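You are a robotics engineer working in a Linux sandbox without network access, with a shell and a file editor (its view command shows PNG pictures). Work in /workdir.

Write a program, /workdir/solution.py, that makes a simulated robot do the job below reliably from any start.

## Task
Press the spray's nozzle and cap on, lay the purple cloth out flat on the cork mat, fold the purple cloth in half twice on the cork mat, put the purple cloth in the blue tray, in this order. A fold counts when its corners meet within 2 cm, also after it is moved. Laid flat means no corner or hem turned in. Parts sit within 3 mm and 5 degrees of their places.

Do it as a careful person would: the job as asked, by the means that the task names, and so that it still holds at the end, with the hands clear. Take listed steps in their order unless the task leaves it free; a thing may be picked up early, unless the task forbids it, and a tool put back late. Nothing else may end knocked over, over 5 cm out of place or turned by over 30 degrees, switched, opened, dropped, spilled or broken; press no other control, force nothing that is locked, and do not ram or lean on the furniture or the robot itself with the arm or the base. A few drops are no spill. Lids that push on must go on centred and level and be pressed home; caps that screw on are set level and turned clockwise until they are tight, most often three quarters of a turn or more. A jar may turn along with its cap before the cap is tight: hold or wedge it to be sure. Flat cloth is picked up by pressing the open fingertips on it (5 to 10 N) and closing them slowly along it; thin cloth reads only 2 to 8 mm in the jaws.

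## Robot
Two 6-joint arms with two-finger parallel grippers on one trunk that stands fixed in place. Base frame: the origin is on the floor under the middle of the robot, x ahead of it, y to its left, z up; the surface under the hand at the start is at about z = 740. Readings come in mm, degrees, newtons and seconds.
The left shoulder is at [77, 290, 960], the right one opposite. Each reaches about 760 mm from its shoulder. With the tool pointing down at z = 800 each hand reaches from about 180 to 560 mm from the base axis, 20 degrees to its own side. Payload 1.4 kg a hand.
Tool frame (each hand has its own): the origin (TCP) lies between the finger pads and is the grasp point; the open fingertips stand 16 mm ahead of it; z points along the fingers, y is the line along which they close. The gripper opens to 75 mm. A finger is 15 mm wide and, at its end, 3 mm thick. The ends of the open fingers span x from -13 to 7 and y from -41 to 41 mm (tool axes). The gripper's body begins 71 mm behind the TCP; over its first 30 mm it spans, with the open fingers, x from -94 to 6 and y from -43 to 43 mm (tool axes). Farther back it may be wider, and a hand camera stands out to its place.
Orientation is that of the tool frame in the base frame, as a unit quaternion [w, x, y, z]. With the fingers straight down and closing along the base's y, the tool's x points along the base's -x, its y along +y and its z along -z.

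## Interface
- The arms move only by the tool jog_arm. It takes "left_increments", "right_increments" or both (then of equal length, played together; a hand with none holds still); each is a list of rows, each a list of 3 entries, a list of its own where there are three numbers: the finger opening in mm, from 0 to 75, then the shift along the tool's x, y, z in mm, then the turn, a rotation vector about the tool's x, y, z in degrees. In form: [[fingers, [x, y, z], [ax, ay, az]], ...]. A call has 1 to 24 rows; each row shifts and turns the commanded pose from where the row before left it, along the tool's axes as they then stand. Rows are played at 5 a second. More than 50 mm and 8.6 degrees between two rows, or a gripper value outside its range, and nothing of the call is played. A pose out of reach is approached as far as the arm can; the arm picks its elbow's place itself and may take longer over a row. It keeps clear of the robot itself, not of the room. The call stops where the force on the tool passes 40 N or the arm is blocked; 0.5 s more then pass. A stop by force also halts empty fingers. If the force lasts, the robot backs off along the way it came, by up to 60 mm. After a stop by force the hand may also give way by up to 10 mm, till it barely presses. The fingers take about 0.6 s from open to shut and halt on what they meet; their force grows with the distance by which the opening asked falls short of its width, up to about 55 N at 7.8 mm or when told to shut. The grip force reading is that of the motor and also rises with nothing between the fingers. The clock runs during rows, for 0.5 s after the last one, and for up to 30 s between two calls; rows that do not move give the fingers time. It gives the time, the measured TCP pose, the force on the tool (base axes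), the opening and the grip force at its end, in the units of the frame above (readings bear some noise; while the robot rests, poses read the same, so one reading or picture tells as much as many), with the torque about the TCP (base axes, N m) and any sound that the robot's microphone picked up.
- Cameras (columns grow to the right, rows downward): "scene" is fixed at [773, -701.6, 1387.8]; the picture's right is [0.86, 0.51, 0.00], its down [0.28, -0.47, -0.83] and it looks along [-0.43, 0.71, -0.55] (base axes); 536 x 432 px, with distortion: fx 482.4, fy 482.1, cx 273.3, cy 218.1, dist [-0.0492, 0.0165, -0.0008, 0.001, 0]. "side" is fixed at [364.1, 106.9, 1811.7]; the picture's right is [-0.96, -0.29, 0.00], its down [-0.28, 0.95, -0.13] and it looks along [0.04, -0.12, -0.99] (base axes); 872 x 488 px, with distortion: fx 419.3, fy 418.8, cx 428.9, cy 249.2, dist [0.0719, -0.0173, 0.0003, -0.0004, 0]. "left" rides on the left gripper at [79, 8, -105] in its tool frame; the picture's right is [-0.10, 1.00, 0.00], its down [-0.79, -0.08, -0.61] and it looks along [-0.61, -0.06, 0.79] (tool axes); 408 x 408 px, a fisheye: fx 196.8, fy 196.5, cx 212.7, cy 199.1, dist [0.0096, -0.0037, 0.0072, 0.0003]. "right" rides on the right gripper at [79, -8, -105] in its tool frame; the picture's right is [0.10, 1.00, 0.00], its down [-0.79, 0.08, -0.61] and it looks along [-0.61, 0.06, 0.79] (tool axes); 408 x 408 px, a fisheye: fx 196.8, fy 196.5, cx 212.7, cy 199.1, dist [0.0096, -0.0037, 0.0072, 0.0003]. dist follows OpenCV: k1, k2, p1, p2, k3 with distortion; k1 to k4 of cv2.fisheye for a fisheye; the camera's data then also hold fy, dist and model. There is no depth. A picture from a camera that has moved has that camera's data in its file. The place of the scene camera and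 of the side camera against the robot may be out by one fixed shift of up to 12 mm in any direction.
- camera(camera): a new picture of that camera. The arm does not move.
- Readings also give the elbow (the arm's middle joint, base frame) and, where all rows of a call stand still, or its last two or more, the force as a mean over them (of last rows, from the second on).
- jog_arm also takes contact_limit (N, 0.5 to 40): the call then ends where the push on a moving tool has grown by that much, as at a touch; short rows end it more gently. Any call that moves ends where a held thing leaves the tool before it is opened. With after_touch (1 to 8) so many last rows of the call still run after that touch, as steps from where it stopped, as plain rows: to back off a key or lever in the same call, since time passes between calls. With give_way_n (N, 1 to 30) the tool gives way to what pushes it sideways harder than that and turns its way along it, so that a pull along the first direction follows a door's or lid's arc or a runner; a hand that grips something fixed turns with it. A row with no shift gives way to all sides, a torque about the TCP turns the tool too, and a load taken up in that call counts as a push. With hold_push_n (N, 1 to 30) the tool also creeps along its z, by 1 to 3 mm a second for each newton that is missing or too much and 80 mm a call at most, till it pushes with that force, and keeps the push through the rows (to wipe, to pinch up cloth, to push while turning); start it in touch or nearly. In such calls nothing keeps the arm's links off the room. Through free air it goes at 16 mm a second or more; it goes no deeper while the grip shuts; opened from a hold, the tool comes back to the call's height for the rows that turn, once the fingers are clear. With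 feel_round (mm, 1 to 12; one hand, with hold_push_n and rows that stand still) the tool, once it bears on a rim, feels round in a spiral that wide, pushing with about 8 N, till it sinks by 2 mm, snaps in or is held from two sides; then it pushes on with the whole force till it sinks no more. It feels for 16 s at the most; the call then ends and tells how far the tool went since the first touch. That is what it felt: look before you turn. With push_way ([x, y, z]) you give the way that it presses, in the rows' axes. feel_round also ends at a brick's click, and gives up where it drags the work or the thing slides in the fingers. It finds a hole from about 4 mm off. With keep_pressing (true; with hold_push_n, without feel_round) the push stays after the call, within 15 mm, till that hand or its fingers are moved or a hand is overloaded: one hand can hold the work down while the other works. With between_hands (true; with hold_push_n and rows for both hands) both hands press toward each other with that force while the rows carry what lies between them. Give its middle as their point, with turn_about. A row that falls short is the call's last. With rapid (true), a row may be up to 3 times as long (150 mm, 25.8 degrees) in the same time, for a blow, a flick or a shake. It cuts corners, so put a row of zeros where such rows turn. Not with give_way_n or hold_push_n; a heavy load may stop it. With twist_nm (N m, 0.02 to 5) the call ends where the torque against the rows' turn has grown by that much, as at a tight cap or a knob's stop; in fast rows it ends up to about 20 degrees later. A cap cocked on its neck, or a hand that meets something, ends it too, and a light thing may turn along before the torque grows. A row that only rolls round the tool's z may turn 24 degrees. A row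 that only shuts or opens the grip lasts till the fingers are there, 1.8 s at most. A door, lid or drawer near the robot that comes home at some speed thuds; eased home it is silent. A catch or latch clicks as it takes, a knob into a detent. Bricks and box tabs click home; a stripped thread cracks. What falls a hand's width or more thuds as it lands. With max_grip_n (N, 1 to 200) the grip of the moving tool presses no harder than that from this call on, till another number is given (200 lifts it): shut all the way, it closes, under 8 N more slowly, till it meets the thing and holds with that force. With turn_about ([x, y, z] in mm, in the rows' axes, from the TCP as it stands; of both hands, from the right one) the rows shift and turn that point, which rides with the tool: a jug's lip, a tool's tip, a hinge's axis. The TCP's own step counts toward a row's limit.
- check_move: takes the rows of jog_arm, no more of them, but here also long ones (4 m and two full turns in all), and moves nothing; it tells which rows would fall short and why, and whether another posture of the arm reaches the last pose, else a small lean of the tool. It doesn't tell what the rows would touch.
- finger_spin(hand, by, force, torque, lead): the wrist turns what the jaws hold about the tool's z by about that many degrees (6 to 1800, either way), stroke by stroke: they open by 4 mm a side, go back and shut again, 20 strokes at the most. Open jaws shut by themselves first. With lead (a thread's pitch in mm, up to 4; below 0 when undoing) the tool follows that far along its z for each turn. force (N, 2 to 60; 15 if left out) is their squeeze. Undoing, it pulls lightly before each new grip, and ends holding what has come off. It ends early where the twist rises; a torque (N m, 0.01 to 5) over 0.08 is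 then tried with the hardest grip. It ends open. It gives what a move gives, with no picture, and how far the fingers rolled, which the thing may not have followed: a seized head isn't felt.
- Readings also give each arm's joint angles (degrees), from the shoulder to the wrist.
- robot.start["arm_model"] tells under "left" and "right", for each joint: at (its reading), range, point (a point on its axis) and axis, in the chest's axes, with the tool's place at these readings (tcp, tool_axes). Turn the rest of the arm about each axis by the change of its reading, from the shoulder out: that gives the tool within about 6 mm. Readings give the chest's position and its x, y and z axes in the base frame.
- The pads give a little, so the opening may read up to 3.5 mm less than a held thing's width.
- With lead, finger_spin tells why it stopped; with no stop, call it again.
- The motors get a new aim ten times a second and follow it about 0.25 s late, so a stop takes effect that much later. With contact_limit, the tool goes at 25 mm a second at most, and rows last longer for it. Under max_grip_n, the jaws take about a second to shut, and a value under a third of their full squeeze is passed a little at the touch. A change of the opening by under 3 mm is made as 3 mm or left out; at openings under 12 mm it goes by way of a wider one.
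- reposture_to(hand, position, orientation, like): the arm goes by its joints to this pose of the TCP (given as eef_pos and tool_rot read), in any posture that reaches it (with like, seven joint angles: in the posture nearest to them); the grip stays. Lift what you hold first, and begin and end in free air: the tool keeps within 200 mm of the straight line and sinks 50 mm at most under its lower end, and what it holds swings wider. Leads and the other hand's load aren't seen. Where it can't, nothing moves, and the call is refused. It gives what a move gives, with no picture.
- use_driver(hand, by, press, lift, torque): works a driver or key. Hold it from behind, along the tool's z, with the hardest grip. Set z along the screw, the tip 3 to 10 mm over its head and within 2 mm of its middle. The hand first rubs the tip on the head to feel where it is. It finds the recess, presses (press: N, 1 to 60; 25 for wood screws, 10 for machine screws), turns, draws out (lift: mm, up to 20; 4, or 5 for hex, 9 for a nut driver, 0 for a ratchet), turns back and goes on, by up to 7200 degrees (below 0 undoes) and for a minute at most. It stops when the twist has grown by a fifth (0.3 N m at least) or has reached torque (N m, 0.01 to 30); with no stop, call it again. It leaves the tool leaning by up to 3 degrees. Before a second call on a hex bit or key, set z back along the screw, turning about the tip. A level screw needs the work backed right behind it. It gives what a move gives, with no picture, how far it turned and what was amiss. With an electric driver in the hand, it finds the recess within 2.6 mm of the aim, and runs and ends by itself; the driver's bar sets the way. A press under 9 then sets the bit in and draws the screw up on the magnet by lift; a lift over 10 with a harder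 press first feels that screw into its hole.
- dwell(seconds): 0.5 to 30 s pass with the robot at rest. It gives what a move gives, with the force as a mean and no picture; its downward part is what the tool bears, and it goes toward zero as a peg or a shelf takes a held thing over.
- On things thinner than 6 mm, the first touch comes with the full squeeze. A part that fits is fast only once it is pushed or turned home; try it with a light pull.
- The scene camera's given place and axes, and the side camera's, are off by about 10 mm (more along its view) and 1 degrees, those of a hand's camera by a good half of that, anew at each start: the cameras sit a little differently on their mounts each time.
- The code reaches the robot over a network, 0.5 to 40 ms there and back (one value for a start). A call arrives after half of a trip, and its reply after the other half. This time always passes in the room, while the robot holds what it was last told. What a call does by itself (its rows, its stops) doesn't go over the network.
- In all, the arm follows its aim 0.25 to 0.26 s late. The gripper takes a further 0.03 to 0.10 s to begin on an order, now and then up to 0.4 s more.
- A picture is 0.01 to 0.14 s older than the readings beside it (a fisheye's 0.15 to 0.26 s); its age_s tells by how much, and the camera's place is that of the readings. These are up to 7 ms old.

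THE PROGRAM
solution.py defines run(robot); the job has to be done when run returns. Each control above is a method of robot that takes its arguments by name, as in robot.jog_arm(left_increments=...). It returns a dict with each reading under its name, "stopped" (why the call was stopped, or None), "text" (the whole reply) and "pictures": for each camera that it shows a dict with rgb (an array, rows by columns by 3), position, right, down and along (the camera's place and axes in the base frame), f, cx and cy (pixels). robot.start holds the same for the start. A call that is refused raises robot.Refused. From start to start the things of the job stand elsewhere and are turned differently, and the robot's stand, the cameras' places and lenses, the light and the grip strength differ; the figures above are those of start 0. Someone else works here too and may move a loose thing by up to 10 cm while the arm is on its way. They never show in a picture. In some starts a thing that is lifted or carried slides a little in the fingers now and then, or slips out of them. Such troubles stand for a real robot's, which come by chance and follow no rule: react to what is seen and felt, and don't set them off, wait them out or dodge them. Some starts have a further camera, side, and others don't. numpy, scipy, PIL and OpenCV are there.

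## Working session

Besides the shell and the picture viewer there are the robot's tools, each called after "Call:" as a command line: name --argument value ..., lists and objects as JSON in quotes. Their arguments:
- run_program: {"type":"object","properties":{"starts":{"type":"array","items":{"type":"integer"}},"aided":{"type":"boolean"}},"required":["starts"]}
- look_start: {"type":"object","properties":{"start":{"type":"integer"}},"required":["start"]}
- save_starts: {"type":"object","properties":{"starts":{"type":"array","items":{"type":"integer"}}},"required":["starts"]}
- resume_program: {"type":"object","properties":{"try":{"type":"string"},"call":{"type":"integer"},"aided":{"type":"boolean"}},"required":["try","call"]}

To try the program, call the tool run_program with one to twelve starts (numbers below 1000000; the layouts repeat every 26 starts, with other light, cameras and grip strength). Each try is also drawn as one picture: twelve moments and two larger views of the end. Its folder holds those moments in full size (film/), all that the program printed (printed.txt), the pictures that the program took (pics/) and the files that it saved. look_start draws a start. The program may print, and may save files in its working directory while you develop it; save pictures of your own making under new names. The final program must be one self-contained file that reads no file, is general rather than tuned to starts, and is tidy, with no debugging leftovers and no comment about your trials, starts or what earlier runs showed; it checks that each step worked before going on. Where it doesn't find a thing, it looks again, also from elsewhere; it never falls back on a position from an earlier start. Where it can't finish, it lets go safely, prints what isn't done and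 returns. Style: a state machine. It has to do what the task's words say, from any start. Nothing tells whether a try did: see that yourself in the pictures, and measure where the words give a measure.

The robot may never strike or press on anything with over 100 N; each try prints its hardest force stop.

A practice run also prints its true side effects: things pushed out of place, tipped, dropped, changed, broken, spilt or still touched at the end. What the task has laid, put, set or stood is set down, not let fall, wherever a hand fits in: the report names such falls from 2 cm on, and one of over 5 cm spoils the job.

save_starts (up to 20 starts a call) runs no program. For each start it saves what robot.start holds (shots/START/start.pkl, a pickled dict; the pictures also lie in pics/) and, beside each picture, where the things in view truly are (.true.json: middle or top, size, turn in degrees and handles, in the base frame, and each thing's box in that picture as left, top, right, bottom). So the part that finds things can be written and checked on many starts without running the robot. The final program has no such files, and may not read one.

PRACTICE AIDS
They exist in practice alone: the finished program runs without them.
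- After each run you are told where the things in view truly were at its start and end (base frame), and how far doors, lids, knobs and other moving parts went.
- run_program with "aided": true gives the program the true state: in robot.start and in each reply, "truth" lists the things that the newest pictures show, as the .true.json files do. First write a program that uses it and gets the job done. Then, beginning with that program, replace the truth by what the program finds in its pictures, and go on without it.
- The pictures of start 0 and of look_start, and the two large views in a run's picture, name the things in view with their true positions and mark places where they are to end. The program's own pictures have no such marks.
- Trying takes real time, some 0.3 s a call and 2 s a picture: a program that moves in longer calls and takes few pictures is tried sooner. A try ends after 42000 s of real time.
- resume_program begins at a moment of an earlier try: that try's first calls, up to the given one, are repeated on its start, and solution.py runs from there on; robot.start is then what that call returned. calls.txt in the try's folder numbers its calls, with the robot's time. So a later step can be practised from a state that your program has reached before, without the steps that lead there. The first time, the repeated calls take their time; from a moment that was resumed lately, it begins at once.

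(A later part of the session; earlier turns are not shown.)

```bash
cd /workdir && wc -l src/*.py && cat tools/dev.sh
```

```text
   188 src/arm.py
    42 src/arm0.py
   223 src/calib.py
   289 src/cloth.py
   136 src/clothsee.py
    97 src/dev.py
    14 src/dev0.py
    72 src/exp_base.py
    42 src/exp_fold.py
   104 src/exp_fold2.py
    34 src/exp_job.py
    47 src/exp_mount.py
    27 src/exp_prim.py
     7 src/exp_spray.py
   172 src/fold.py
   296 src/job.py
   138 src/kin.py
    26 src/main.py
   182 src/parts.py
   156 src/plan.py
   247 src/spray.py
    70 src/view.py
  2609 total
#!/bin/bash
# usage: dev.sh "python settings"   (dev build of the state machine)
cd /workdir; (cat src/kin.py src/view.py src/calib.py src/arm.py src/plan.py src/parts.py src/spray.py src/clothsee.py src/cloth.py src/fold.py src/job.py src/main.py src/dev.py src/exp_base.py src/exp_job.py $EXTRA; echo "STOP=();CHECK=()"; echo "$1") > solution.py; python3 -m py_compile solution.py
```

```bash
cd /workdir && cat src/cloth.py
```

```text
# ---------------------------------------------------------------- handling the cloth

SHUT, EMPTY = 1.5, 1.8


def outline_in(views, plan, z=MAT_Z + 2.0):
    """The outline of the largest patch of cloth that views show, or None."""
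    round_brush = cv2.getStructuringElement(cv2.MORPH_ELLIPSE, (9, 9))
    patches = blobs(cv2.morphologyEx(cloth_map(views, plan, z).astype(np.uint8), cv2.MORPH_CLOSE, round_brush), 4000)
    return Outline(patches[0], plan, views) if patches else None


def survey(rig, aside=0.0):
    """The cloth's outline, seen from above by both hands' cameras, which follow it if it lies off the mat's middle."""
    centre = rig.mat.centre
    plan = TopMap(centre - [260.0, 400.0, 0.0], centre + [340.0, 520.0, 0.0])
    for otherwise in (150.0, -70.0, 0.0):
        poses = {arm: (vec(min(centre[0] - 90.0, 410.0), centre[1] + arm.kin.sign * 150.0 + aside, 1010.0),
                       tool_axes(aside / 6.0 - arm.kin.sign * 25.0, 22.0)) for arm in rig.arms}
        glide(rig, poses, {arm: [OPEN] for arm in rig.arms})
        found = outline_in([arm.look() for arm in rig.arms], plan)
        better = otherwise if found is None else np.clip(found.centre[1] - centre[1], -70.0, 150.0)
        if found is not None and abs(better - aside) < 120.0:
            return found
        aside = better
    raise Failed("the cloth is not to be seen")


def pinch_postures(spots, weight, tilt=10.0):
    """Postures for the hands at spots, and their cost.

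    A spot is a point for the fingertips, a direction that the jaws are to be near, and any further points to be reached."""
    costs = {arm: weight * np.abs(wrap(2.0 * (YAWS + 90.0 - heading(jaws)))) / 2.0 + 0.15 * np.abs(wrap(YAWS - outward(arm, tip)))
             + 0.7 * np.abs(TILTS - tilt) + np.maximum(TILTS - 30.0, 0.0) + sum(strain(arm, *tip_pose(point, POSTURES)) for point in further)
             for arm, (tip, jaws, *further) in spots.items()}
    return best_postures({arm: spot[0] for arm, spot in spots.items()}, dict.fromkeys(spots, POSTURES), costs, (0.0, 70.0))


def hover(rig, seen, tips, postures):
    """Bring the hands over spots of the cloth and check that it still lies as it was seen. Returns the hands' views."""
    goals = {arm: tip_pose(tips[arm] + UP * 115.0, postures[arm]) if arm in tips else home(arm) for arm in rig.arms}
    glide(rig, goals)
    rig.play({arm: path(arm.aimed, tip_pose(tips[arm] + UP * 70.0, postures[arm])) for arm in tips})
    views = {}
    for arm, tip in tips.items():
        view = views[arm] = arm.look()
        view.origin, view.axes = arm.model.camera(arm.q)
        near = (norm(seen.plan.xy - tip[:2]) < 70.0) & (ndimage.distance_transform_edt(seen.mask) > 8.0)
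        missing = np.mean(seen.plan.of(view, bare(view.image), MAT_Z + 2.0)[near] > 0.5)
        log('   hover', arm.side, yt(postures[arm]), round(float(missing), 2))
        if missing > 0.15:
            raise Failed("the cloth is not where it was seen")
    return views


def press(arm, poses, push, grips=None, **options):
    """Play poses while the fingertips are pressed down."""
    return arm.play(poses, grips, hold_push_n=push, push_way=(arm.axes.T @ -UP).tolist(), max_grip_n=200.0, **options)


def stroke(rig, shifts, openings, push):
    """Hand by hand, press the fingertips down and move the fingers from one opening to another while the hand shifts."""
    wait, rows = 9, 7
    for arm, shift in shifts.items():
        poses = [None] * wait + [(arm.aimed[0] + shift * k / rows, arm.aimed[1]) for k in range(1, rows + 1)] + [None]
        press(arm, poses, push, [openings[0]] * wait + list(np.linspace(*openings, rows + 1)[1:]))


def lower(rig, tips, postures, opening, height=12.0, rounds=1):
    """Bring the open fingertips to a height over spots, placed so that they land on them under a push."""
    goals = {arm: tip_pose(tips[arm] - 7.0 * at_height(postures[arm][:, 2], 0.0) + UP * height, postures[arm]) for arm in tips}
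    rig.play({arm: path(arm.aimed, goals[arm], 15.0) + [None] for arm in tips}, dict.fromkeys(tips, [opening]))
    for _ in range(rounds):
        settle(rig, goals)


def pinch(rig, tips, postures, opening, shifts=None):
    """Pinch the cloth up at spots. A hand that gets nothing tries once more, pressing harder."""
    lower(rig, tips, postures, opening)
    stroke(rig, shifts or dict.fromkeys(tips, np.zeros(3)), (opening, SHUT), 7.0)
    log('   pinch', [(arm.side[0], (tip_of(arm.pose) - tips[arm]).round(1).tolist(), arm.width, arm.force[2]) for arm in tips])
    for arm in set(tips) - set(holding(rig)):
        rise(rig, [arm], UP * 12.0)
        lower(rig, {arm: at_height(tip_of(arm.pose), MAT_Z)}, postures, opening)
        stroke(rig, {arm: np.zeros(3)}, (opening, SHUT), 10.0)
        log('   repinch', arm.side, arm.width)
    check_grip(rig, list(tips), opening)


def check_grip(rig, arms, opening):
    if set(holding(rig)) != set(arms):
        release(rig, arms, opening)
        raise Failed("the fingers did not get the cloth")


def settle(rig, goals):
    """Work off what the soft joints have left of a move."""
    fixes = {arm: (arm.aimed[0] + 0.85 * (point - arm.point), from_rotvec(0.7 * to_rotvec(axes @ arm.axes.T)) @ arm.aimed[1])
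             for arm, (point, axes) in goals.items()}
    rig.play({arm: [fix, None] for arm, fix in fixes.items()})


def rise(rig, arms, by=UP * 70.0):
    rig.play({arm: path(arm.pose, (arm.point + by, arm.axes), 12.0) for arm in arms})


def release(rig, arms, opening=40.0):
    rig.play(dict.fromkeys(arms, [None] * 4), dict.fromkeys(arms, np.linspace(SHUT, opening, 5)[1:]))
    rise(rig, arms)


def holding(rig):
    return [arm for arm in rig.arms if arm.grip == SHUT and arm.width > EMPTY]


def waypoints(stages, step=60.0):
    """Points at most a step apart on the straight ways between stages, without the first."""
    points = []
    for a, b in zip(stages, stages[1:]):
        count = int(np.ceil(max(np.abs(b - a).max(), 1.0) / step))
        points += [a + (b - a) * k / count for k in range(1, count + 1)]
    return points


def carry(rig, ways, wishes, step=22.0):
    """Lead the cloth along ways, and check that it stays in the hands."""
    poses, cost = plan_carry({arm: arm.aimed for arm in ways}, ways, wishes, step)
    if cost > 1000.0:
        raise Failed("the hands cannot follow the way that the cloth has to go")
    stopped = rig.play(poses)
    if stopped or set(holding(rig)) != set(ways):
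        raise Failed(f"the cloth was not carried all the way ({stopped or 'it left the fingers'})")


def work_place(rig):
    """Where the flat cloth's middle is to lie: all on the mat, and as handy as may be."""
    return rig.mat.centre + np.clip(vec(450.0, 0.0, MAT_Z) - rig.mat.centre, -16.0, 16.0)


def drape(rig, arm):
    """Let the cloth hang from one hand and draw it across the mat, so that its lowest corner trails."""
    tip, side = tip_of(arm.aimed), arm.kin.sign
    middle = vec(min(rig.mat.centre[0], 470.0), *rig.mat.centre[1:])
    way = waypoints([tip, at_height(tip, max(tip[2], MAT_Z + 120.0)), middle + vec(0.0, side * 290.0, 340.0),
                     middle + vec(0.0, side * -50.0, 40.0), middle + vec(0.0, side * -130.0, 16.0)])
    carry(rig, {arm: way}, {arm: [tool_axes(side * -45.0, 15.0)] * len(way)}, 26.0)
    release(rig, [arm])


def fetch(rig, seen, corners):
    """Take the first of some corners that a hand reaches well, and drape the cloth from it."""
    options = []
    for rank, corner in enumerate(corners):
        tip = corner.point + unit(corner.inward + unit(seen.centre - corner.point)) * 24.0
        for arm in rig.arms:
            postures, cost = pinch_postures({arm: (tip, np.cross(UP, corner.inward))}, 0.3)
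            options.append((cost + 40.0 * rank + 60.0 * (arm is rig.right), arm, tip, postures))
    cost, arm, tip, postures = min(options, key=lambda option: option[0])
    if cost > 1000.0:
        raise Failed("the cloth is out of reach")
    hover(rig, seen, {arm: tip}, postures)
    pinch(rig, {arm: tip}, postures, 52.0)
    drape(rig, arm)


class Span:
    """Both hands holding the cloth. A stage is the middle between them, their line's turn from the y axis and their distance."""

    def __init__(self, rig):
        self.rig = rig
        self.first = self.stage()
        self.axes = {arm: rot(2, -self.first[3]) @ arm.axes for arm in rig.arms}

    def stage(self):
        left, right = (tip_of(arm.aimed) for arm in self.rig.arms)
        return np.r_[(left + right) / 2.0, wrap(heading(left - right) - 90.0), norm((left - right)[:2])]

    def go(self, stages, step=22.0, lean=0.0):
        """Go through stages, leaning the hands about their line by the end."""
        scale = vec(1.0, 1.0, 1.0, 3.0, 1.0)
        way = [stage / scale for stage in waypoints([stage * scale for stage in [self.stage()] + stages])]
        leans = np.linspace(0.0, lean, len(way) + 1)[1:]
        ways = {arm: [w[:3] + arm.kin.sign * w[4] / 2.0 * along(90.0 + w[3]) for w in way] for arm in self.axes}
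        wishes = {arm: [rot(2, w[3]) @ rot(1, -more) @ axes for w, more in zip(way, leans)] for arm, axes in self.axes.items()}
        carry(self.rig, ways, wishes, step)

    def tension(self):
        left, right = self.rig.arms
        return float((right.force - left.force) @ unit(left.point - right.point)) / 2.0

    def stretch(self, most):
        """Draw the hands apart till the cloth is taut. Returns their distance."""
        stage, slack = self.stage(), None
        for _ in range(20):
            if stage[4] > most:
                break
            step = 4.0 if slack is not None and self.tension() > slack + 1.0 else 8.0
            out = along(90.0 + stage[3]) * step / 2.0
            self.rig.play({arm: [(arm.aimed[0] + arm.kin.sign * out, arm.aimed[1]), None, None] for arm in self.axes}, exact=True)
            stage = self.stage()
            slack = min(self.tension(), 1.5) if slack is None else slack
            if self.tension() > slack + 2.5:
                break
        return stage[4] - 3.0


def hem_cost(seen, first, second):
    """How little the outline from one corner to another looks like a whole hem with clean corners."""
    chord = second.point - first.point
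    stretch = seen.stretch(first.index, first.index + (second.index - first.index) % len(seen.points))
    bend = np.abs(np.cross(stretch - first.point, unit(chord))[:, 2]).max()
    length = 0.5 * max(SIDE - 6.0 - norm(chord), 0.0) + 1.5 * max(norm(chord) - SIDE - 6.0, 0.0)
    return length + 0.6 * bend + sum(0.3 * max(90.0 - c.angle, 0.0) + 0.6 * max(c.angle - 92.0, 0.0) for c in (first, second))


def choose_grips(rig, seen, last, depth):
    """The two corners to spread the cloth from, other than those held last: spots and postures for the hands."""
    pairs = [(hem_cost(seen, a, b) + 60.0 * all(any(norm((c.point - p)[:2]) < 65.0 for p in last) for c in (a, b)), a, b)
             for a in seen.corners for b in seen.corners if norm(a.point - b.point) > 150.0]
    options = []
    for unlike, *pair in sorted(pairs, key=lambda pair: pair[0])[:5]:
        for corners in (pair, pair[::-1]):
            turn = abs(wrap(heading(corners[0].point - corners[1].point) - 90.0))
            if turn < 115.0:
                spots = {arm: (c.point + c.inward * depth, np.cross(UP, c.inward)) for arm, c in zip(rig.arms, corners)}
                postures, cost = pinch_postures(spots, 0.3)
                options.append((unlike + 0.05 * (cost + turn) + 1000.0 * (cost > 1000.0), unlike,
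                                {arm: spot[0] for arm, spot in spots.items()}, postures))
    cost, *best = min(options, key=lambda option: option[0], default=[1000.0])
    return best if cost < 1000.0 else None


def spread(rig, seen, tips, postures, opening=44.0):
    """Hang the cloth taut between both hands and lay it on the mat, the held edge leading. Returns where that edge ends."""
    def gathered(arm, axes, line):
        return 0.5 * opening * abs(axes[:, 1] @ line) * line

    hover(rig, seen, tips, postures)
    line = unit(tips[rig.left] - tips[rig.right])
    pinch(rig, tips, postures, opening, {arm: -arm.kin.sign * gathered(arm, postures[arm], line) - UP for arm in tips})
    span, place = Span(rig), work_place(rig)
    first = span.first
    way = -np.sign((seen.centre - first[:3]) @ along(first[3]))
    end = place[0] + way * 112.0
    start = np.clip(end - way * 390.0, 240.0, 710.0)

    def stage(x, z):
        return vec(x, place[1], MAT_Z + z, 0.0, width)

    width = first[4]
    span.go([first + vec(0.0, 0.0, 110.0, 0.0, 0.0), stage(np.clip(first[0], 380.0, 500.0), 320.0)], 30.0)
    width = span.stretch(330.0)
    span.go([stage(start, 315.0)], 30.0)
    spy('hang')
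    level = max(abs(end - start) - 275.0, 71.0)
    span.go([stage(start + way * 70.0, 240.0), stage(start + way * level, 240.0), stage(end - way * 35.0, 30.0), stage(end, 14.0)])
    level_postures, cost = best_postures({arm: tip_of(arm.aimed) for arm in tips}, dict.fromkeys(tips, POSTURES),
                                         {arm: angle_between(POSTURES, span.axes[arm]) + angle_between(POSTURES, arm.axes) for arm in tips})
    log('   laid', way, first[3], first[4], width, [(yt(span.axes[a]), yt(level_postures[a])) for a in tips])
    rig.play({arm: path(arm.aimed, tip_pose(tip_of(arm.aimed), level_postures[arm])) for arm in tips})
    spy('laid')
    shifts = {arm: arm.kin.sign * gathered(arm, arm.axes, along(90.0)) + way * gathered(arm, arm.axes, along(0.0)) for arm in tips}
    stroke(rig, shifts, (SHUT, opening), 4.0)
    ends = [tip_of(arm.pose) for arm in tips]
    rise(rig, rig.arms)
    return ends


def smooth(rig, seen, ends):
    """Stroke the cloth flat between two opposite corners: in turn, one hand holds it down while the other wipes outward."""
    ends = dict(zip(rig.arms, sorted(ends, key=lambda end: -end[1])))
    line = unit(ends[rig.left] - ends[rig.right])
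    tips = {arm: end - arm.kin.sign * line * PAR['sin'] for arm, end in ends.items()}
    beyond = {arm: end + arm.kin.sign * line * PAR['sout'] for arm, end in ends.items()}
    postures, cost = pinch_postures({arm: (tips[arm], np.cross(UP, line), beyond[arm]) for arm in tips}, 0.2)
    if cost > 1000.0:
        raise Failed("the cloth's corners are out of reach")
    hover(rig, seen, tips, postures)
    for holder, wiper in (rig.arms, rig.arms[::-1]):
        lower(rig, tips, postures, PAR['so'], 10.0)
        press(holder, [None] * 6, 7.0, keep_pressing=True)
        start = wiper.aimed
        press(wiper, [None] * 5 + path(start, (start[0] + beyond[wiper] - tips[wiper], start[1]), PAR['sstep']), PAR['spush'])
        log('   wipe', wiper.side, yt(wiper.axes), (tip_of(wiper.pose) - beyond[wiper]).round(1), wiper.force, holder.force)
        spy('wipe')
        rise(rig, rig.arms, UP * 22.0)
    rise(rig, rig.arms, UP * 50.0)
```

```bash
cd /workdir && cat src/fold.py src/job.py src/main.py
```

```text
# ---------------------------------------------------------------- folding and stowing
# A fold is made by pinching up a ridge on the line of the crease, lifting it till both halves hang
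# back to back, and drawing them over the mat, so that they come to lie one on the other.

# The way down onto the mat: distance before the end and height.
DESCENT = [(255.0, 120.0), (110.0, 92.0), (35.0, 28.0), (0.0, 10.0)]


def crease_postures(tips, way, tilt, further=()):
    """Postures for pinching at spots with the jaws closing exactly along a way."""
    postures, cost = pinch_postures({arm: (tip, way, *further) for arm, tip in tips.items()}, 3.0, tilt)
    if cost > 1000.0:
        raise Failed("the cloth's middle is out of reach")
    return {arm: rot(2, wrap(2.0 * (heading(way) - heading(axes[:, 1]))) / 2.0) @ axes for arm, axes in postures.items()}


def excess(arm, point, way, aside, layers):
    """By how much the cloth reaches farther from a point along a way than against it, as the hand's camera shows it."""
    view, point = arm.glimpse(), at_height(point, MAT_Z + 2.0 * layers)
    tag(view, "halves")
    ahead, behind = (reach_of(view, point, side * way, aside) for side in (1.0, -1.0))
    log('      halves', arm.side, ahead, behind, truehalves(arm, way))
    return ahead - behind


def gather_more(rig, arm, way, length):
    """Open the pinch and take a length more of the cloth into it, from one side along a way."""
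    opening, (point, axes) = 14.0 + abs(length), arm.aimed
    arm.play([(point + way * length / 4.0 + UP * 2.0, axes), (point + way * length / 2.0 + UP * 6.0, axes), None], [opening / 2.0, opening])
    stroke(rig, {arm: -way * length / 2.0}, (opening, SHUT), 9.0)


def pinch_sides(rig, seen):
    """Pinch the flat cloth at the middles of its left and right hem, and even out the halves. Returns the way across the crease."""
    quad, opening = Quad(seen), 42.0
    middles = quad.corners + quad.ways / 2.0
    ends = middles[[middles[:, 1].argmax(), middles[:, 1].argmin()]]
    line = unit(ends[0] - ends[1])
    way, inward = np.cross(line, UP), {arm: -arm.kin.sign * line for arm in rig.arms}
    tips = {arm: end + inward[arm] * 15.0 for arm, end in zip(rig.arms, ends)}
    postures = crease_postures(tips, way, 18.0)
    hover(rig, seen, tips, postures)
    lower(rig, tips, postures, opening, rounds=2)
    even = {arm: excess(arm, tips[arm], way, inward[arm] * 20.0, 1) + PAR['want1'] for arm in tips}
    stroke(rig, dict.fromkeys(tips, np.zeros(3)), (opening, SHUT), 9.0)
    for arm in tips:
        for goes_left in (2, 1, 0):
            error = excess(arm, tip_of(arm.pose), way, inward[arm] * 20.0, 1) - even[arm]
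            log('   E1', arm.side, round(error, 1), 'w', arm.width, yt(arm.axes))
            if abs(error) < 4.5 or not goes_left:
                break
            gather_more(rig, arm, way, np.clip(error / 0.8, -30.0, 30.0))
    check_grip(rig, rig.arms, opening)
    return way


def pinch_middle(rig, seen, arm):
    """Raise a ridge across the once folded cloth and take hold of it. Returns the way across the new crease.

    A pinch on top takes one layer alone, so the ridge is begun at the first crease, where the layers are joined,
    and is then followed toward the hems."""
    quad = Quad(seen)
    longer = quad.sides.argmax() % 2
    way = unit(quad.ways[longer] - quad.ways[longer + 2])
    way *= np.sign(way[1])
    out = np.cross(way, UP)
    first, line = quad.centre - out * 54.0, quad.centre + out * 15.0
    postures = crease_postures({arm: line}, way, 28.0, [first])
    hover(rig, seen, {arm: line}, postures)
    lower(rig, {arm: line}, postures, 70.0, 30.0)
    even = excess(arm, line, way, out * 40.0, 2) + PAR['want2']
    lower(rig, {arm: first}, postures, 70.0, 16.0, 2)
    stroke(rig, {arm: np.zeros(3)}, (70.0, SHUT), 8.0)
    error = 0.0
    for go, (onward, opening) in enumerate([(-15.0, 50.0), (22.0, 44.0), (22.0, 30.0), (22.0, 30.0)]):
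        spot = quad.centre + out * onward + way * ((tip_of(arm.pose) - line) @ way + error / 2.0) * (go > 0)
        if go < 2:
            arm.fingers(opening, 2)
            rise(rig, [arm], UP * 12.0)
            lower(rig, {arm: spot}, postures, opening, 16.0)
        else:
            arm.fingers(opening, 2)
        goal = tip_pose(spot + UP * 7.0, postures[arm])
        arm.play([goal, None])
        settle(rig, {arm: goal})
        arm.fingers(SHUT, 7)
        error = np.clip(excess(arm, line + way * ((tip_of(arm.pose) - line) @ way), way, out * 40.0, 2) - even, -20.0, 20.0)
        log('   E2', go, round(error, 1), 'w', arm.width, yt(arm.axes))
        if go > 0 and abs(error) < 4.5:
            break
    check_grip(rig, [arm], 44.0)
    return way


def lay_folded(rig, arms, across, way, end, hang, lean, roll=0.0):
    """Lift a pinched crease till both halves hang, and draw them along a way onto the mat, the crease leading to an end.

    The hands lean back along the way, and roll about their jaws while the cloth hangs."""
    def wish(arm, share, height):
        lean_back, face = from_rotvec(np.cross(UP, way) * lean * share), rot(2, turn * share)
        return lean_back @ face @ axes[arm] @ rot(1, -roll * np.clip((height - 20.0) / 70.0, 0.0, 1.0))

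    tips, axes = {arm: tip_of(arm.aimed) for arm in arms}, {arm: arm.aimed[1] for arm in arms}
    middle = at_height(np.mean(list(tips.values()), axis=0), MAT_Z)
    turn = wrap(2.0 * (heading(way) - heading(across))) / 2.0
    start = end - way * (DESCENT[0][0] + 35.0)
    lifting = [(middle, 70.0, 0.0)] + [(middle + (start - middle) * share, hang, share) for share in np.linspace(0.0, 1.0, 4)]
    laying = [(end - way * back, height, 1.0) for back, height in DESCENT]
    for stages in (lifting, laying[:2], laying[2:]):
        carry(rig, {arm: [point + UP * height + rot(2, turn * share) @ at_height(tips[arm] - middle, 0.0) for point, height, share in stages]
                    for arm in arms}, {arm: [wish(arm, share, height) for _, height, share in stages] for arm in arms}, 14.0)
        rig.play({arms[0]: [None] * 2})
        rel('lay', arms, way, wish(arms[0], 1.0, stages[-1][1]))
    rig.play(dict.fromkeys(arms, [None] * 3), dict.fromkeys(arms, [8.0, 16.0, 24.0]))
    rise(rig, arms, UP * 50.0 + way * 35.0)


def over_tray(rig, sights):
    """Views by the left hand's camera from places (x, y from the mat's middle) and yaws, one after the other."""
    for x, y, yaw in sights:
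        pose = vec(min(rig.mat.centre[0], 500.0) + x, rig.mat.centre[1] + y, 1000.0), tool_axes(yaw, 35.0)
        glide(rig, {rig.left: pose, rig.right: home(rig.right)}, {rig.left: [OPEN]})
        yield rig.left.look()


def find_tray(rig):
    """Place the tray by the left hand's camera and the fixed ones, from as many places as it takes."""
    views = [view for view in map(rig.look, rig.fixed) if view.placed]
    for view in over_tray(rig, [(0.0, 260.0, 15.0), (-60.0, 300.0, 0.0), (20.0, 150.0, 40.0)]):
        views.append(view)
        tray = Tray.find([view], rig.mat) or Tray.find(views, rig.mat)
        if tray is not None:
            return tray
    raise Failed("the tray is not to be seen")


def pinch_crease(rig, seen, arm, facing):
    """Take the twice folded cloth by its last crease, which faces about a way. Returns the way that it faces.

    One finger pins the cloth while the other rakes the crease toward it."""
    quad, inside, outside = Quad(seen), 24.0, 12.0
    side = (np.cross(quad.ways, UP) @ facing).argmax()
    way, middle = unit(np.cross(quad.ways[side], UP)), quad.corners[side] + quad.ways[side] / 2.0 + PAR['g3'] * unit(quad.ways[side])
    tips = {arm: seen.points[norm(seen.points - middle).argmin()] - way * (inside - outside) / 2.0}
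    postures = {arm: tool_axes(heading(way) - 90.0, 25.0)}
    if strain(arm, *tip_pose(tips[arm], postures[arm])) > 1000.0:
        postures = crease_postures(tips, way, 25.0)
    hover(rig, seen, tips, postures)
    lower(rig, tips, postures, inside + outside, 22.0, 2)
    stroke(rig, {arm: -way * (inside + outside) / 2.0}, (inside + outside, SHUT), 8.0)
    check_grip(rig, [arm], inside + outside)
    rel('rake', [arm], way, postures[arm])
    return way


def tow(rig, arm, way):
    """Draw the folded cloth, low and crease first, over the tray's near side rim, and lay it down inside."""
    lane, middle = rig.tray.axes[:, 1], rig.tray.centre - rig.tray.axes[:, 0] * 10.0
    start, rim = tip_of(arm.aimed), middle - lane * 90.0
    t = np.linspace(0.0, 1.0, 9)[1:, None]
    curve = (1 - t) ** 3 * start + 3 * t * (1 - t) ** 2 * (start + way * 15.0) + 3 * t ** 2 * (1 - t) * (rim - lane * 70.0) + t ** 3 * rim
    points = [at_height(point, MAT_Z + 58.0) for point in curve]
    points += [middle + lane * onward + UP * height for onward, height in ((-40.0, 58.0), (10.0, 50.0), (45.0, 30.0), (66.0, 14.0))]
    yaws = ndimage.gaussian_filter1d(heading(np.vstack([way, np.diff([start] + points, axis=0)])) - 90.0, 1.5, mode="nearest")[1:]
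    wishes = [tool_axes(0.7 * yaw, np.clip((norm((point - arm.kin.base)[:2]) - 470.0) / 4.2, 25.0, 52.0)) for point, yaw in zip(points, yaws)]
    for part in (slice(0, 4), slice(4, 8), slice(8, 12)):
        carry(rig, {arm: points[part]}, {arm: wishes[part]}, 14.0)
        rel('tow', [arm], lane, wishes[part][-1])
    arm.play([None] * 3, [8.0, 16.0, 24.0])
    rise(rig, [arm], UP * 60.0)


# ---------------------------------------------------------------- the job

class Job:
    """The state machine. Each state does one step, checks it and returns the next state."""

    # Places over the mat's middle (x, y outward, z) and postures (yaw, tilt, lean) from which a hand sees the mat.
    SIGHTS = [(-80, 250, 250, -20, 0, 0), (-20, 150, 200, -60, 15, 0), (40, 130, 185, 20, 25, 10), (-60, 110, 130, -90, -15, 10),
              (-60, 120, 230, 40, -10, -15), (60, 200, 220, -30, 35, 0), (-110, 170, 185, -30, 10, -20)]
    # Places (x, y from the mat's middle) and postures (yaw, tilt) from which the right hand sees the spray's parts.
    LOOKOUTS = [(-150, -230, -15, 0), (-40, -330, 35, 20), (0, -150, -45, 20), (60, -200, -10, 35), (-100, -100, 0, 10),
                (-100, -380, 60, -5), (-140, -140, -70, -15)]
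    # The way along which the second fold is laid.
    LANE = along(105.0)

    def __init__(self, robot):
        self.rig = Rig(robot)
        self.left, self.right = self.rig.arms
        self.loose = [Nozzle, Cap]
        self.bottle = self.part = self.seen = None
        self.held_last, self.areas, self.smoothed = [], [], 0
        self.visits, self.recheck = {}, self.locate_tray

    def count(self, name, most):
        """Count one more go at something, and give up if there have been too many."""
        self.visits[name] = self.visits.get(name, 0) + 1
        if self.visits[name] > most:
            raise GiveUp(f"{name} did not work in {most} goes")
        return self.visits[name]

    def calibrate(self):
        """Find the mat, and fit both arms' models and the fixed cameras to it."""
        rig = self.rig
        self.count("finding the mat", 3)
        rig.mat = Mat.find([View(rig.picture(name)) for name in rig.fixed])
        if rig.mat is None:
            raise Failed("the mat is not to be seen")
        middle = vec(np.clip(rig.mat.centre[0], 420.0, 470.0), *rig.mat.centre[1:])
        glide(rig, {arm: home(arm) for arm in rig.arms}, {arm: [OPEN] for arm in rig.arms})
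        for arm in rig.arms:
            side = arm.kin.sign
            for x, y, z, yaw, tilt, lean in self.SIGHTS:
                pose = middle + vec(x, side * y, z), tool_axes(side * yaw, tilt, side * lean)
                if arm.margin(*pose) > 2.0:
                    glide(rig, {arm: pose})
                    arm.look()
            glide(rig, {arm: home(arm)})
            if len(arm.model.poses) < 4:
                raise Failed(f"the {arm.side} hand's camera does not show the mat")
        return self.find_parts

    def find_parts(self):
        """Look over the bench for the bottle and the loose parts."""
        rig, arm, kind = self.rig, self.right, self.loose[0]
        go = self.count(f"putting the {kind.name} on", 9)
        views = [rig.look("scene")]
        views = views if rig.fixed["scene"] is not None else []
        wanted = [Bottle] + [kind for kind in self.loose[::-1] if not isinstance(arm.held, kind)]
        rig.posts = {}
        for x, y, yaw, tilt in self.LOOKOUTS:
            pose = vec(max(min(rig.mat.centre[0], 500.0) + x, 290.0), rig.mat.centre[1] + y, 985.0), tool_axes(yaw, tilt)
            if strain(arm, *pose) < 1000.0:
                glide(rig, {arm: pose}, None if arm.held else {arm: [OPEN]})
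                views.append(arm.look())
            if len(views) > 3:
                found = {}
                for each in wanted:
                    found[each] = each.find(views, rig.mat, [part for part in found.values() if part])
                if all(found.values()):
                    break
        st('found', 'bottle', 'nozzle', 'cap')
        rig.posts = {part.name: part.post for part in found.values() if part}
        if found[Bottle] is None:
            raise Failed("the bottle is not to be seen standing on the bench")
        self.bottle, self.part = found[Bottle], found.get(kind)
        self.bottle.orient(views)
        return self.push_part if arm.held else self.inspect_part if self.part else self.check_part

    def inspect_part(self):
        """See from close by how the part rests."""
        arm, part, views = self.right, self.part, []
        out = outward(arm, part.centre)
        for turn in (-35.0, 35.0, None, 90.0, -90.0):
            turn = wrap(2.0 * (heading(self.part.axis) - out)) / 2.0 if turn is None else turn
            views.append(peek(arm, part.centre, out + turn))
            if len(views) > 1:
                self.part = type(part).rested(views, self.rig.mat, part.centre, (3.5, 1.5, 0.5, 0.2))
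                log('   inspect', self.part.centre, self.part.axis, [round(self.part.agreement(view), 2) for view in views])
                st('seen', part.name)
                if max(self.part.agreement(view) for view in views[-2:]) < 0.6:
                    raise Failed(f"the {part.name} is not where it was seen")
                if self.part.orient(views):
                    self.rig.posts[part.name] = self.part.post
                    return self.take_part if self.part.axis[2] < -0.7 else self.turn_part
        raise Failed(f"the {part.name}'s open end is not to be seen")

    def turn_part(self):
        self.count(f"standing the {self.part.name} up", 8)
        self.part = turn_over(self.right, self.part)
        return self.inspect_part

    def take_part(self):
        """Pick the standing part up with a tilt of the hand that also suits the push."""
        arm, part = self.right, self.part
        picks = grasp_poses(arm, part, FINE)[1] + 0.1 * np.abs(wrap(FINE_YAWS - outward(arm, part.centre)))
        puts = pressing_costs(arm, self.bottle, part.seat + part.hold, FINE)
        costs = picks + puts.reshape(-1, 72).min(1).repeat(72) + np.abs(FINE_TILTS - 10.0)
        log('   take', yt(FINE[costs.argmin()]), costs.min(), picks[costs.argmin()])
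        awkward = costs.min() > puts.min() + 100.0 or FINE_TILTS[costs.argmin()] > max(FINE_TILTS[puts.argmin()], 10.0) + 6.0
        if awkward and norm(part.centre - free_spot(self.rig, part)) > 80.0:
            self.count(f"fetching the {part.name}", 4)
            grasp(arm, part, FINE[(picks + np.abs(FINE_TILTS - 10.0)).argmin()])
            self.part = type(part)(put_aside(arm) + UP * part.height)
            return self.inspect_part
        grasp(arm, part, FINE[costs.argmin()])
        return self.push_part

    def push_part(self):
        if not push_on(self.right, self.bottle):
            put_aside(self.right)
            raise Failed("the part did not go on the bottle")
        let_go(self.right)
        return self.check_part

    def check_part(self):
        """Measure how high the part sits on the bottle."""
        arm, bottle, kind = self.right, self.bottle, self.loose[0]
        views = [peek(arm, bottle.foot + UP * 80.0, outward(arm, bottle.centre) + turn) for turn in (55.0, -55.0)]
        bottle.fit(views, (3.0, 1.0, 0.3, 0.1))
        self.rig.posts["bottle"] = bottle.post
        seat = bottle.foot + UP * (kind.seat + kind.length / 2)
        part = kind(seat + UP * 8.0, -UP).fit(views, (3.5, 1.0, 0.3, 0.1), [UP])
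        proud = part.centre[2] - seat[2]
        log('RESULT', kind.name, part.centre - seat, [round(each.agreement(view), 2) for view in views for each in (part, bottle)])
        st('end', kind.name, 'bottle')
        if max(part.agreement(view) for view in views) < 0.45:
            raise Failed(f"the {kind.name} is not on the bottle")
        if proud > 1.8 and self.count(f"pressing the {kind.name} home", 99) <= 3:
            press_home(arm, bottle, kind)
            return self.check_part
        if proud > 3.0:
            raise GiveUp(f"the {kind.name} sits {proud:.0f} mm too high")
        self.loose.pop(0)
        return self.find_parts if self.loose else self.locate_tray

    def locate_tray(self):
        self.count("finding the tray", 4)
        self.rig.tray = find_tray(self.rig)
        return self.look_at_cloth

    def on_mat(self, points):
        return (np.abs(self.rig.mat.local(points)) < MAT_HALF + 2.0).all()

    def look_at_cloth(self):
        """Tell from the cloth's outline whether it lies flat on the mat, or else how to open it further."""
        self.count("laying the cloth flat", 70)
        self.recheck = self.look_at_cloth
        seen = self.seen = survey(self.rig)
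        quad = Quad(seen)
        show(seen, quad, 'look')
        leeway = min(sum(area > 0.9 for area in self.areas), 3)
        straight = quad.sides.min() > SIDE - 12.0 - 2.0 * leeway and max(quad.gaps.max(), quad.wobble) < 9.0 + 1.5 * leeway
        if straight and self.on_mat(quad.corners) and self.smoothed >= PAR['smin']:
            self.held_last, self.areas = [], []
            return self.fold_first
        if seen.area > PAR['sarea'] and quad.gaps.max() < 45.0 and self.smoothed < PAR['smax']:
            return self.smooth_cloth
        self.smoothed = 0
        self.areas.append(seen.area)
        stuck = len(self.areas) > 4 and max(self.areas[-4:]) < min(max(self.areas[:-4]) + 0.03, 0.88)
        away = np.abs(self.rig.mat.local(seen.centre)).max() > 170.0
        return self.fetch_cloth if stuck or away else self.spread_cloth

    def smooth_cloth(self):
        """Stroke the cloth out along its shorter diagonal and then along the other."""
        self.smoothed += 1
        corners = Quad(self.seen).corners
        for ends in sorted((corners[::2], corners[1::2]), key=lambda ends: norm(ends[0] - ends[1])):
            smooth(self.rig, self.seen, ends)
            self.seen = survey(self.rig)
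            show(self.seen, Quad(self.seen), 'wiped')
        return self.look_at_cloth

    def fetch_cloth(self):
        """Bring the cloth to the mat with one hand, which also shakes its folds out."""
        self.held_last, self.areas = [], []
        fetch(self.rig, self.seen, sorted(self.seen.corners, key=lambda corner: norm(corner.point - self.rig.mat.centre) + corner.angle))
        return self.look_at_cloth

    def spread_cloth(self):
        """Spread the cloth from two corners. While it stays doubled, pinch farther in, which takes the upper layer alone."""
        doubled = len(self.areas) > 1 and self.areas[-1] < min(self.areas[-2] + 0.05, 0.72)
        grips = choose_grips(self.rig, self.seen, self.held_last, 46.0 if doubled else 26.0)
        if grips is None:
            return self.fetch_cloth
        unlike, tips, postures = grips
        mark(tips, unlike)
        self.held_last = spread(self.rig, self.seen, tips, postures)
        return self.look_at_cloth

    def fold_first(self):
        """Fold the cloth about a line from left to right, and lay it with the crease toward the robot."""
        rig, mat = self.rig, self.rig.mat.centre
        self.count("folding the cloth", 14)
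        before()
        across = pinch_sides(rig, self.seen)
        end = vec(max(mat[0] - 140.0, 355.0), work_place(rig)[1], MAT_Z)
        lay_folded(rig, rig.arms, across, along(180.0), end, 148.0, 30.0)
        return self.check_first

    def check_first(self):
        """Where one half juts out beyond the other, the outline is wider or longer than half the cloth."""
        self.recheck = self.check_first
        self.seen = survey(self.rig)
        quad = Quad(self.seen)
        show(self.seen, quad, 'fold1')
        short, long = np.sort(quad.sides).reshape(2, 2)
        if not (self.on_mat(quad.corners) and 135.0 < short[0] and short[1] < PAR['short'] and SIDE - 14.0 < long[0] and long[1] < SIDE + PAR['long']):
            return self.start_over("the first fold's corners do not meet")
        return self.fold_second

    def fold_second(self):
        """Fold the strip across its middle, and lay it with the new crease toward the tray."""
        rig, mat = self.rig, self.rig.mat.centre
        across = pinch_middle(rig, self.seen, self.left)
        lay_folded(rig, [self.left], across, self.LANE, vec(min(mat[0], 470.0) - 20.0, mat[1] + 150.0, MAT_Z), 168.0, 20.0, 8.0)
        return self.check_second

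    def neat(self, quad):
        """Whether an outline is that of four layers with their corners together."""
        return 128.0 < quad.sides.min() and quad.sides.max() < PAR['quarter']

    def check_second(self):
        self.recheck = self.check_second
        self.seen = survey(self.rig)
        quad = Quad(self.seen)
        show(self.seen, quad, 'fold2')
        if not (self.on_mat(quad.corners) and self.neat(quad)):
            return self.start_over("the second fold's corners do not meet")
        return self.stow_cloth

    def stow_cloth(self):
        rig = self.rig
        self.count("putting the cloth in the tray", 10)
        rig.tray = find_tray(rig)
        tow(rig, self.left, pinch_crease(rig, self.seen, self.left, self.LANE))
        return self.check_tray

    def check_tray(self):
        """See that the cloth lies inside the tray and is still folded."""
        rig = self.rig
        self.recheck = self.check_tray
        views = list(over_tray(rig, [(30.0, 230.0, 25.0), (20.0, 370.0, -10.0)]))
        seen = outline_in(views, self.seen.plan, Tray.FLOOR + 3.0)
        if seen is None:
            return self.start_over("the cloth is not in the tray")
        quad = Quad(seen)
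        show(seen, quad, 'tray')
        if np.abs(rig.tray.local(seen.points)).max() > Tray.HALF + 4.0 or not self.neat(quad):
            return self.start_over("the cloth does not lie folded in the tray")
        return self.finish

    def start_over(self, reason):
        print(f"{reason}: laying it out again")
        self.held_last, self.areas = [], []
        return self.look_at_cloth

    def finish(self):
        glide(self.rig, {arm: home(arm) for arm in self.rig.arms})
        print("The nozzle and the cap are on, and the cloth lies in the tray, folded twice.")

    def recover(self):
        """Get the hands clear after a step that did not work, and start again from what is to be seen."""
        rig = self.rig
        if rig.mat is None:
            return self.calibrate
        if not self.loose:
            self.put_cloth_down()
        for arm in rig.arms:
            if arm.held is None and arm.width < 30.0:
                arm.fingers(arm.width + 20.0, 3)
            if arm.point[2] < 940.0:
                arm.move(at_height(arm.point, min(arm.point[2] + 100.0, 950.0)), arm.axes, step=15.0)
        return self.find_parts if self.loose else self.recheck

    def put_cloth_down(self):
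        """Lay down a cloth that is still held."""
        arms = holding(self.rig)
        if len(arms) == 2:
            self.rig.play({arm: path(arm.aimed, tip_pose(at_height(tip_of(arm.aimed), MAT_Z + 25.0), arm.aimed[1]), 20.0) for arm in arms})
            release(self.rig, arms)
        elif arms:
            other = self.left if arms[0] is self.right else self.right
            glide(self.rig, {other: home(other)}, {other: [OPEN]})
            drape(self.rig, arms[0])

    def stand_down(self, reason):
        """Let go of everything safely and tell what is left undone."""
        try:
            if self.right.held is not None:
                put_aside(self.right)
            self.recover()
        except (Failed, self.rig.robot.Refused) as trouble:
            print(f"The hands could not be got clear: {trouble}")
        undone = [f"the {kind.name} is not on" for kind in self.loose] + ["the cloth does not lie folded twice in the tray"]
        print(f"Not done: {', '.join(undone)} ({reason}).")


def run(robot):
    job = Job(robot)
    state = job.calibrate
    try:
        while state is not None:
            try:
                state = state()
            except (Failed, robot.Refused) as trouble:
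                print(f"{state.__name__}: {trouble}")
                job.count("recovering", 60)
                state = job.recover
    except GiveUp as reason:
        job.stand_down(reason)
```

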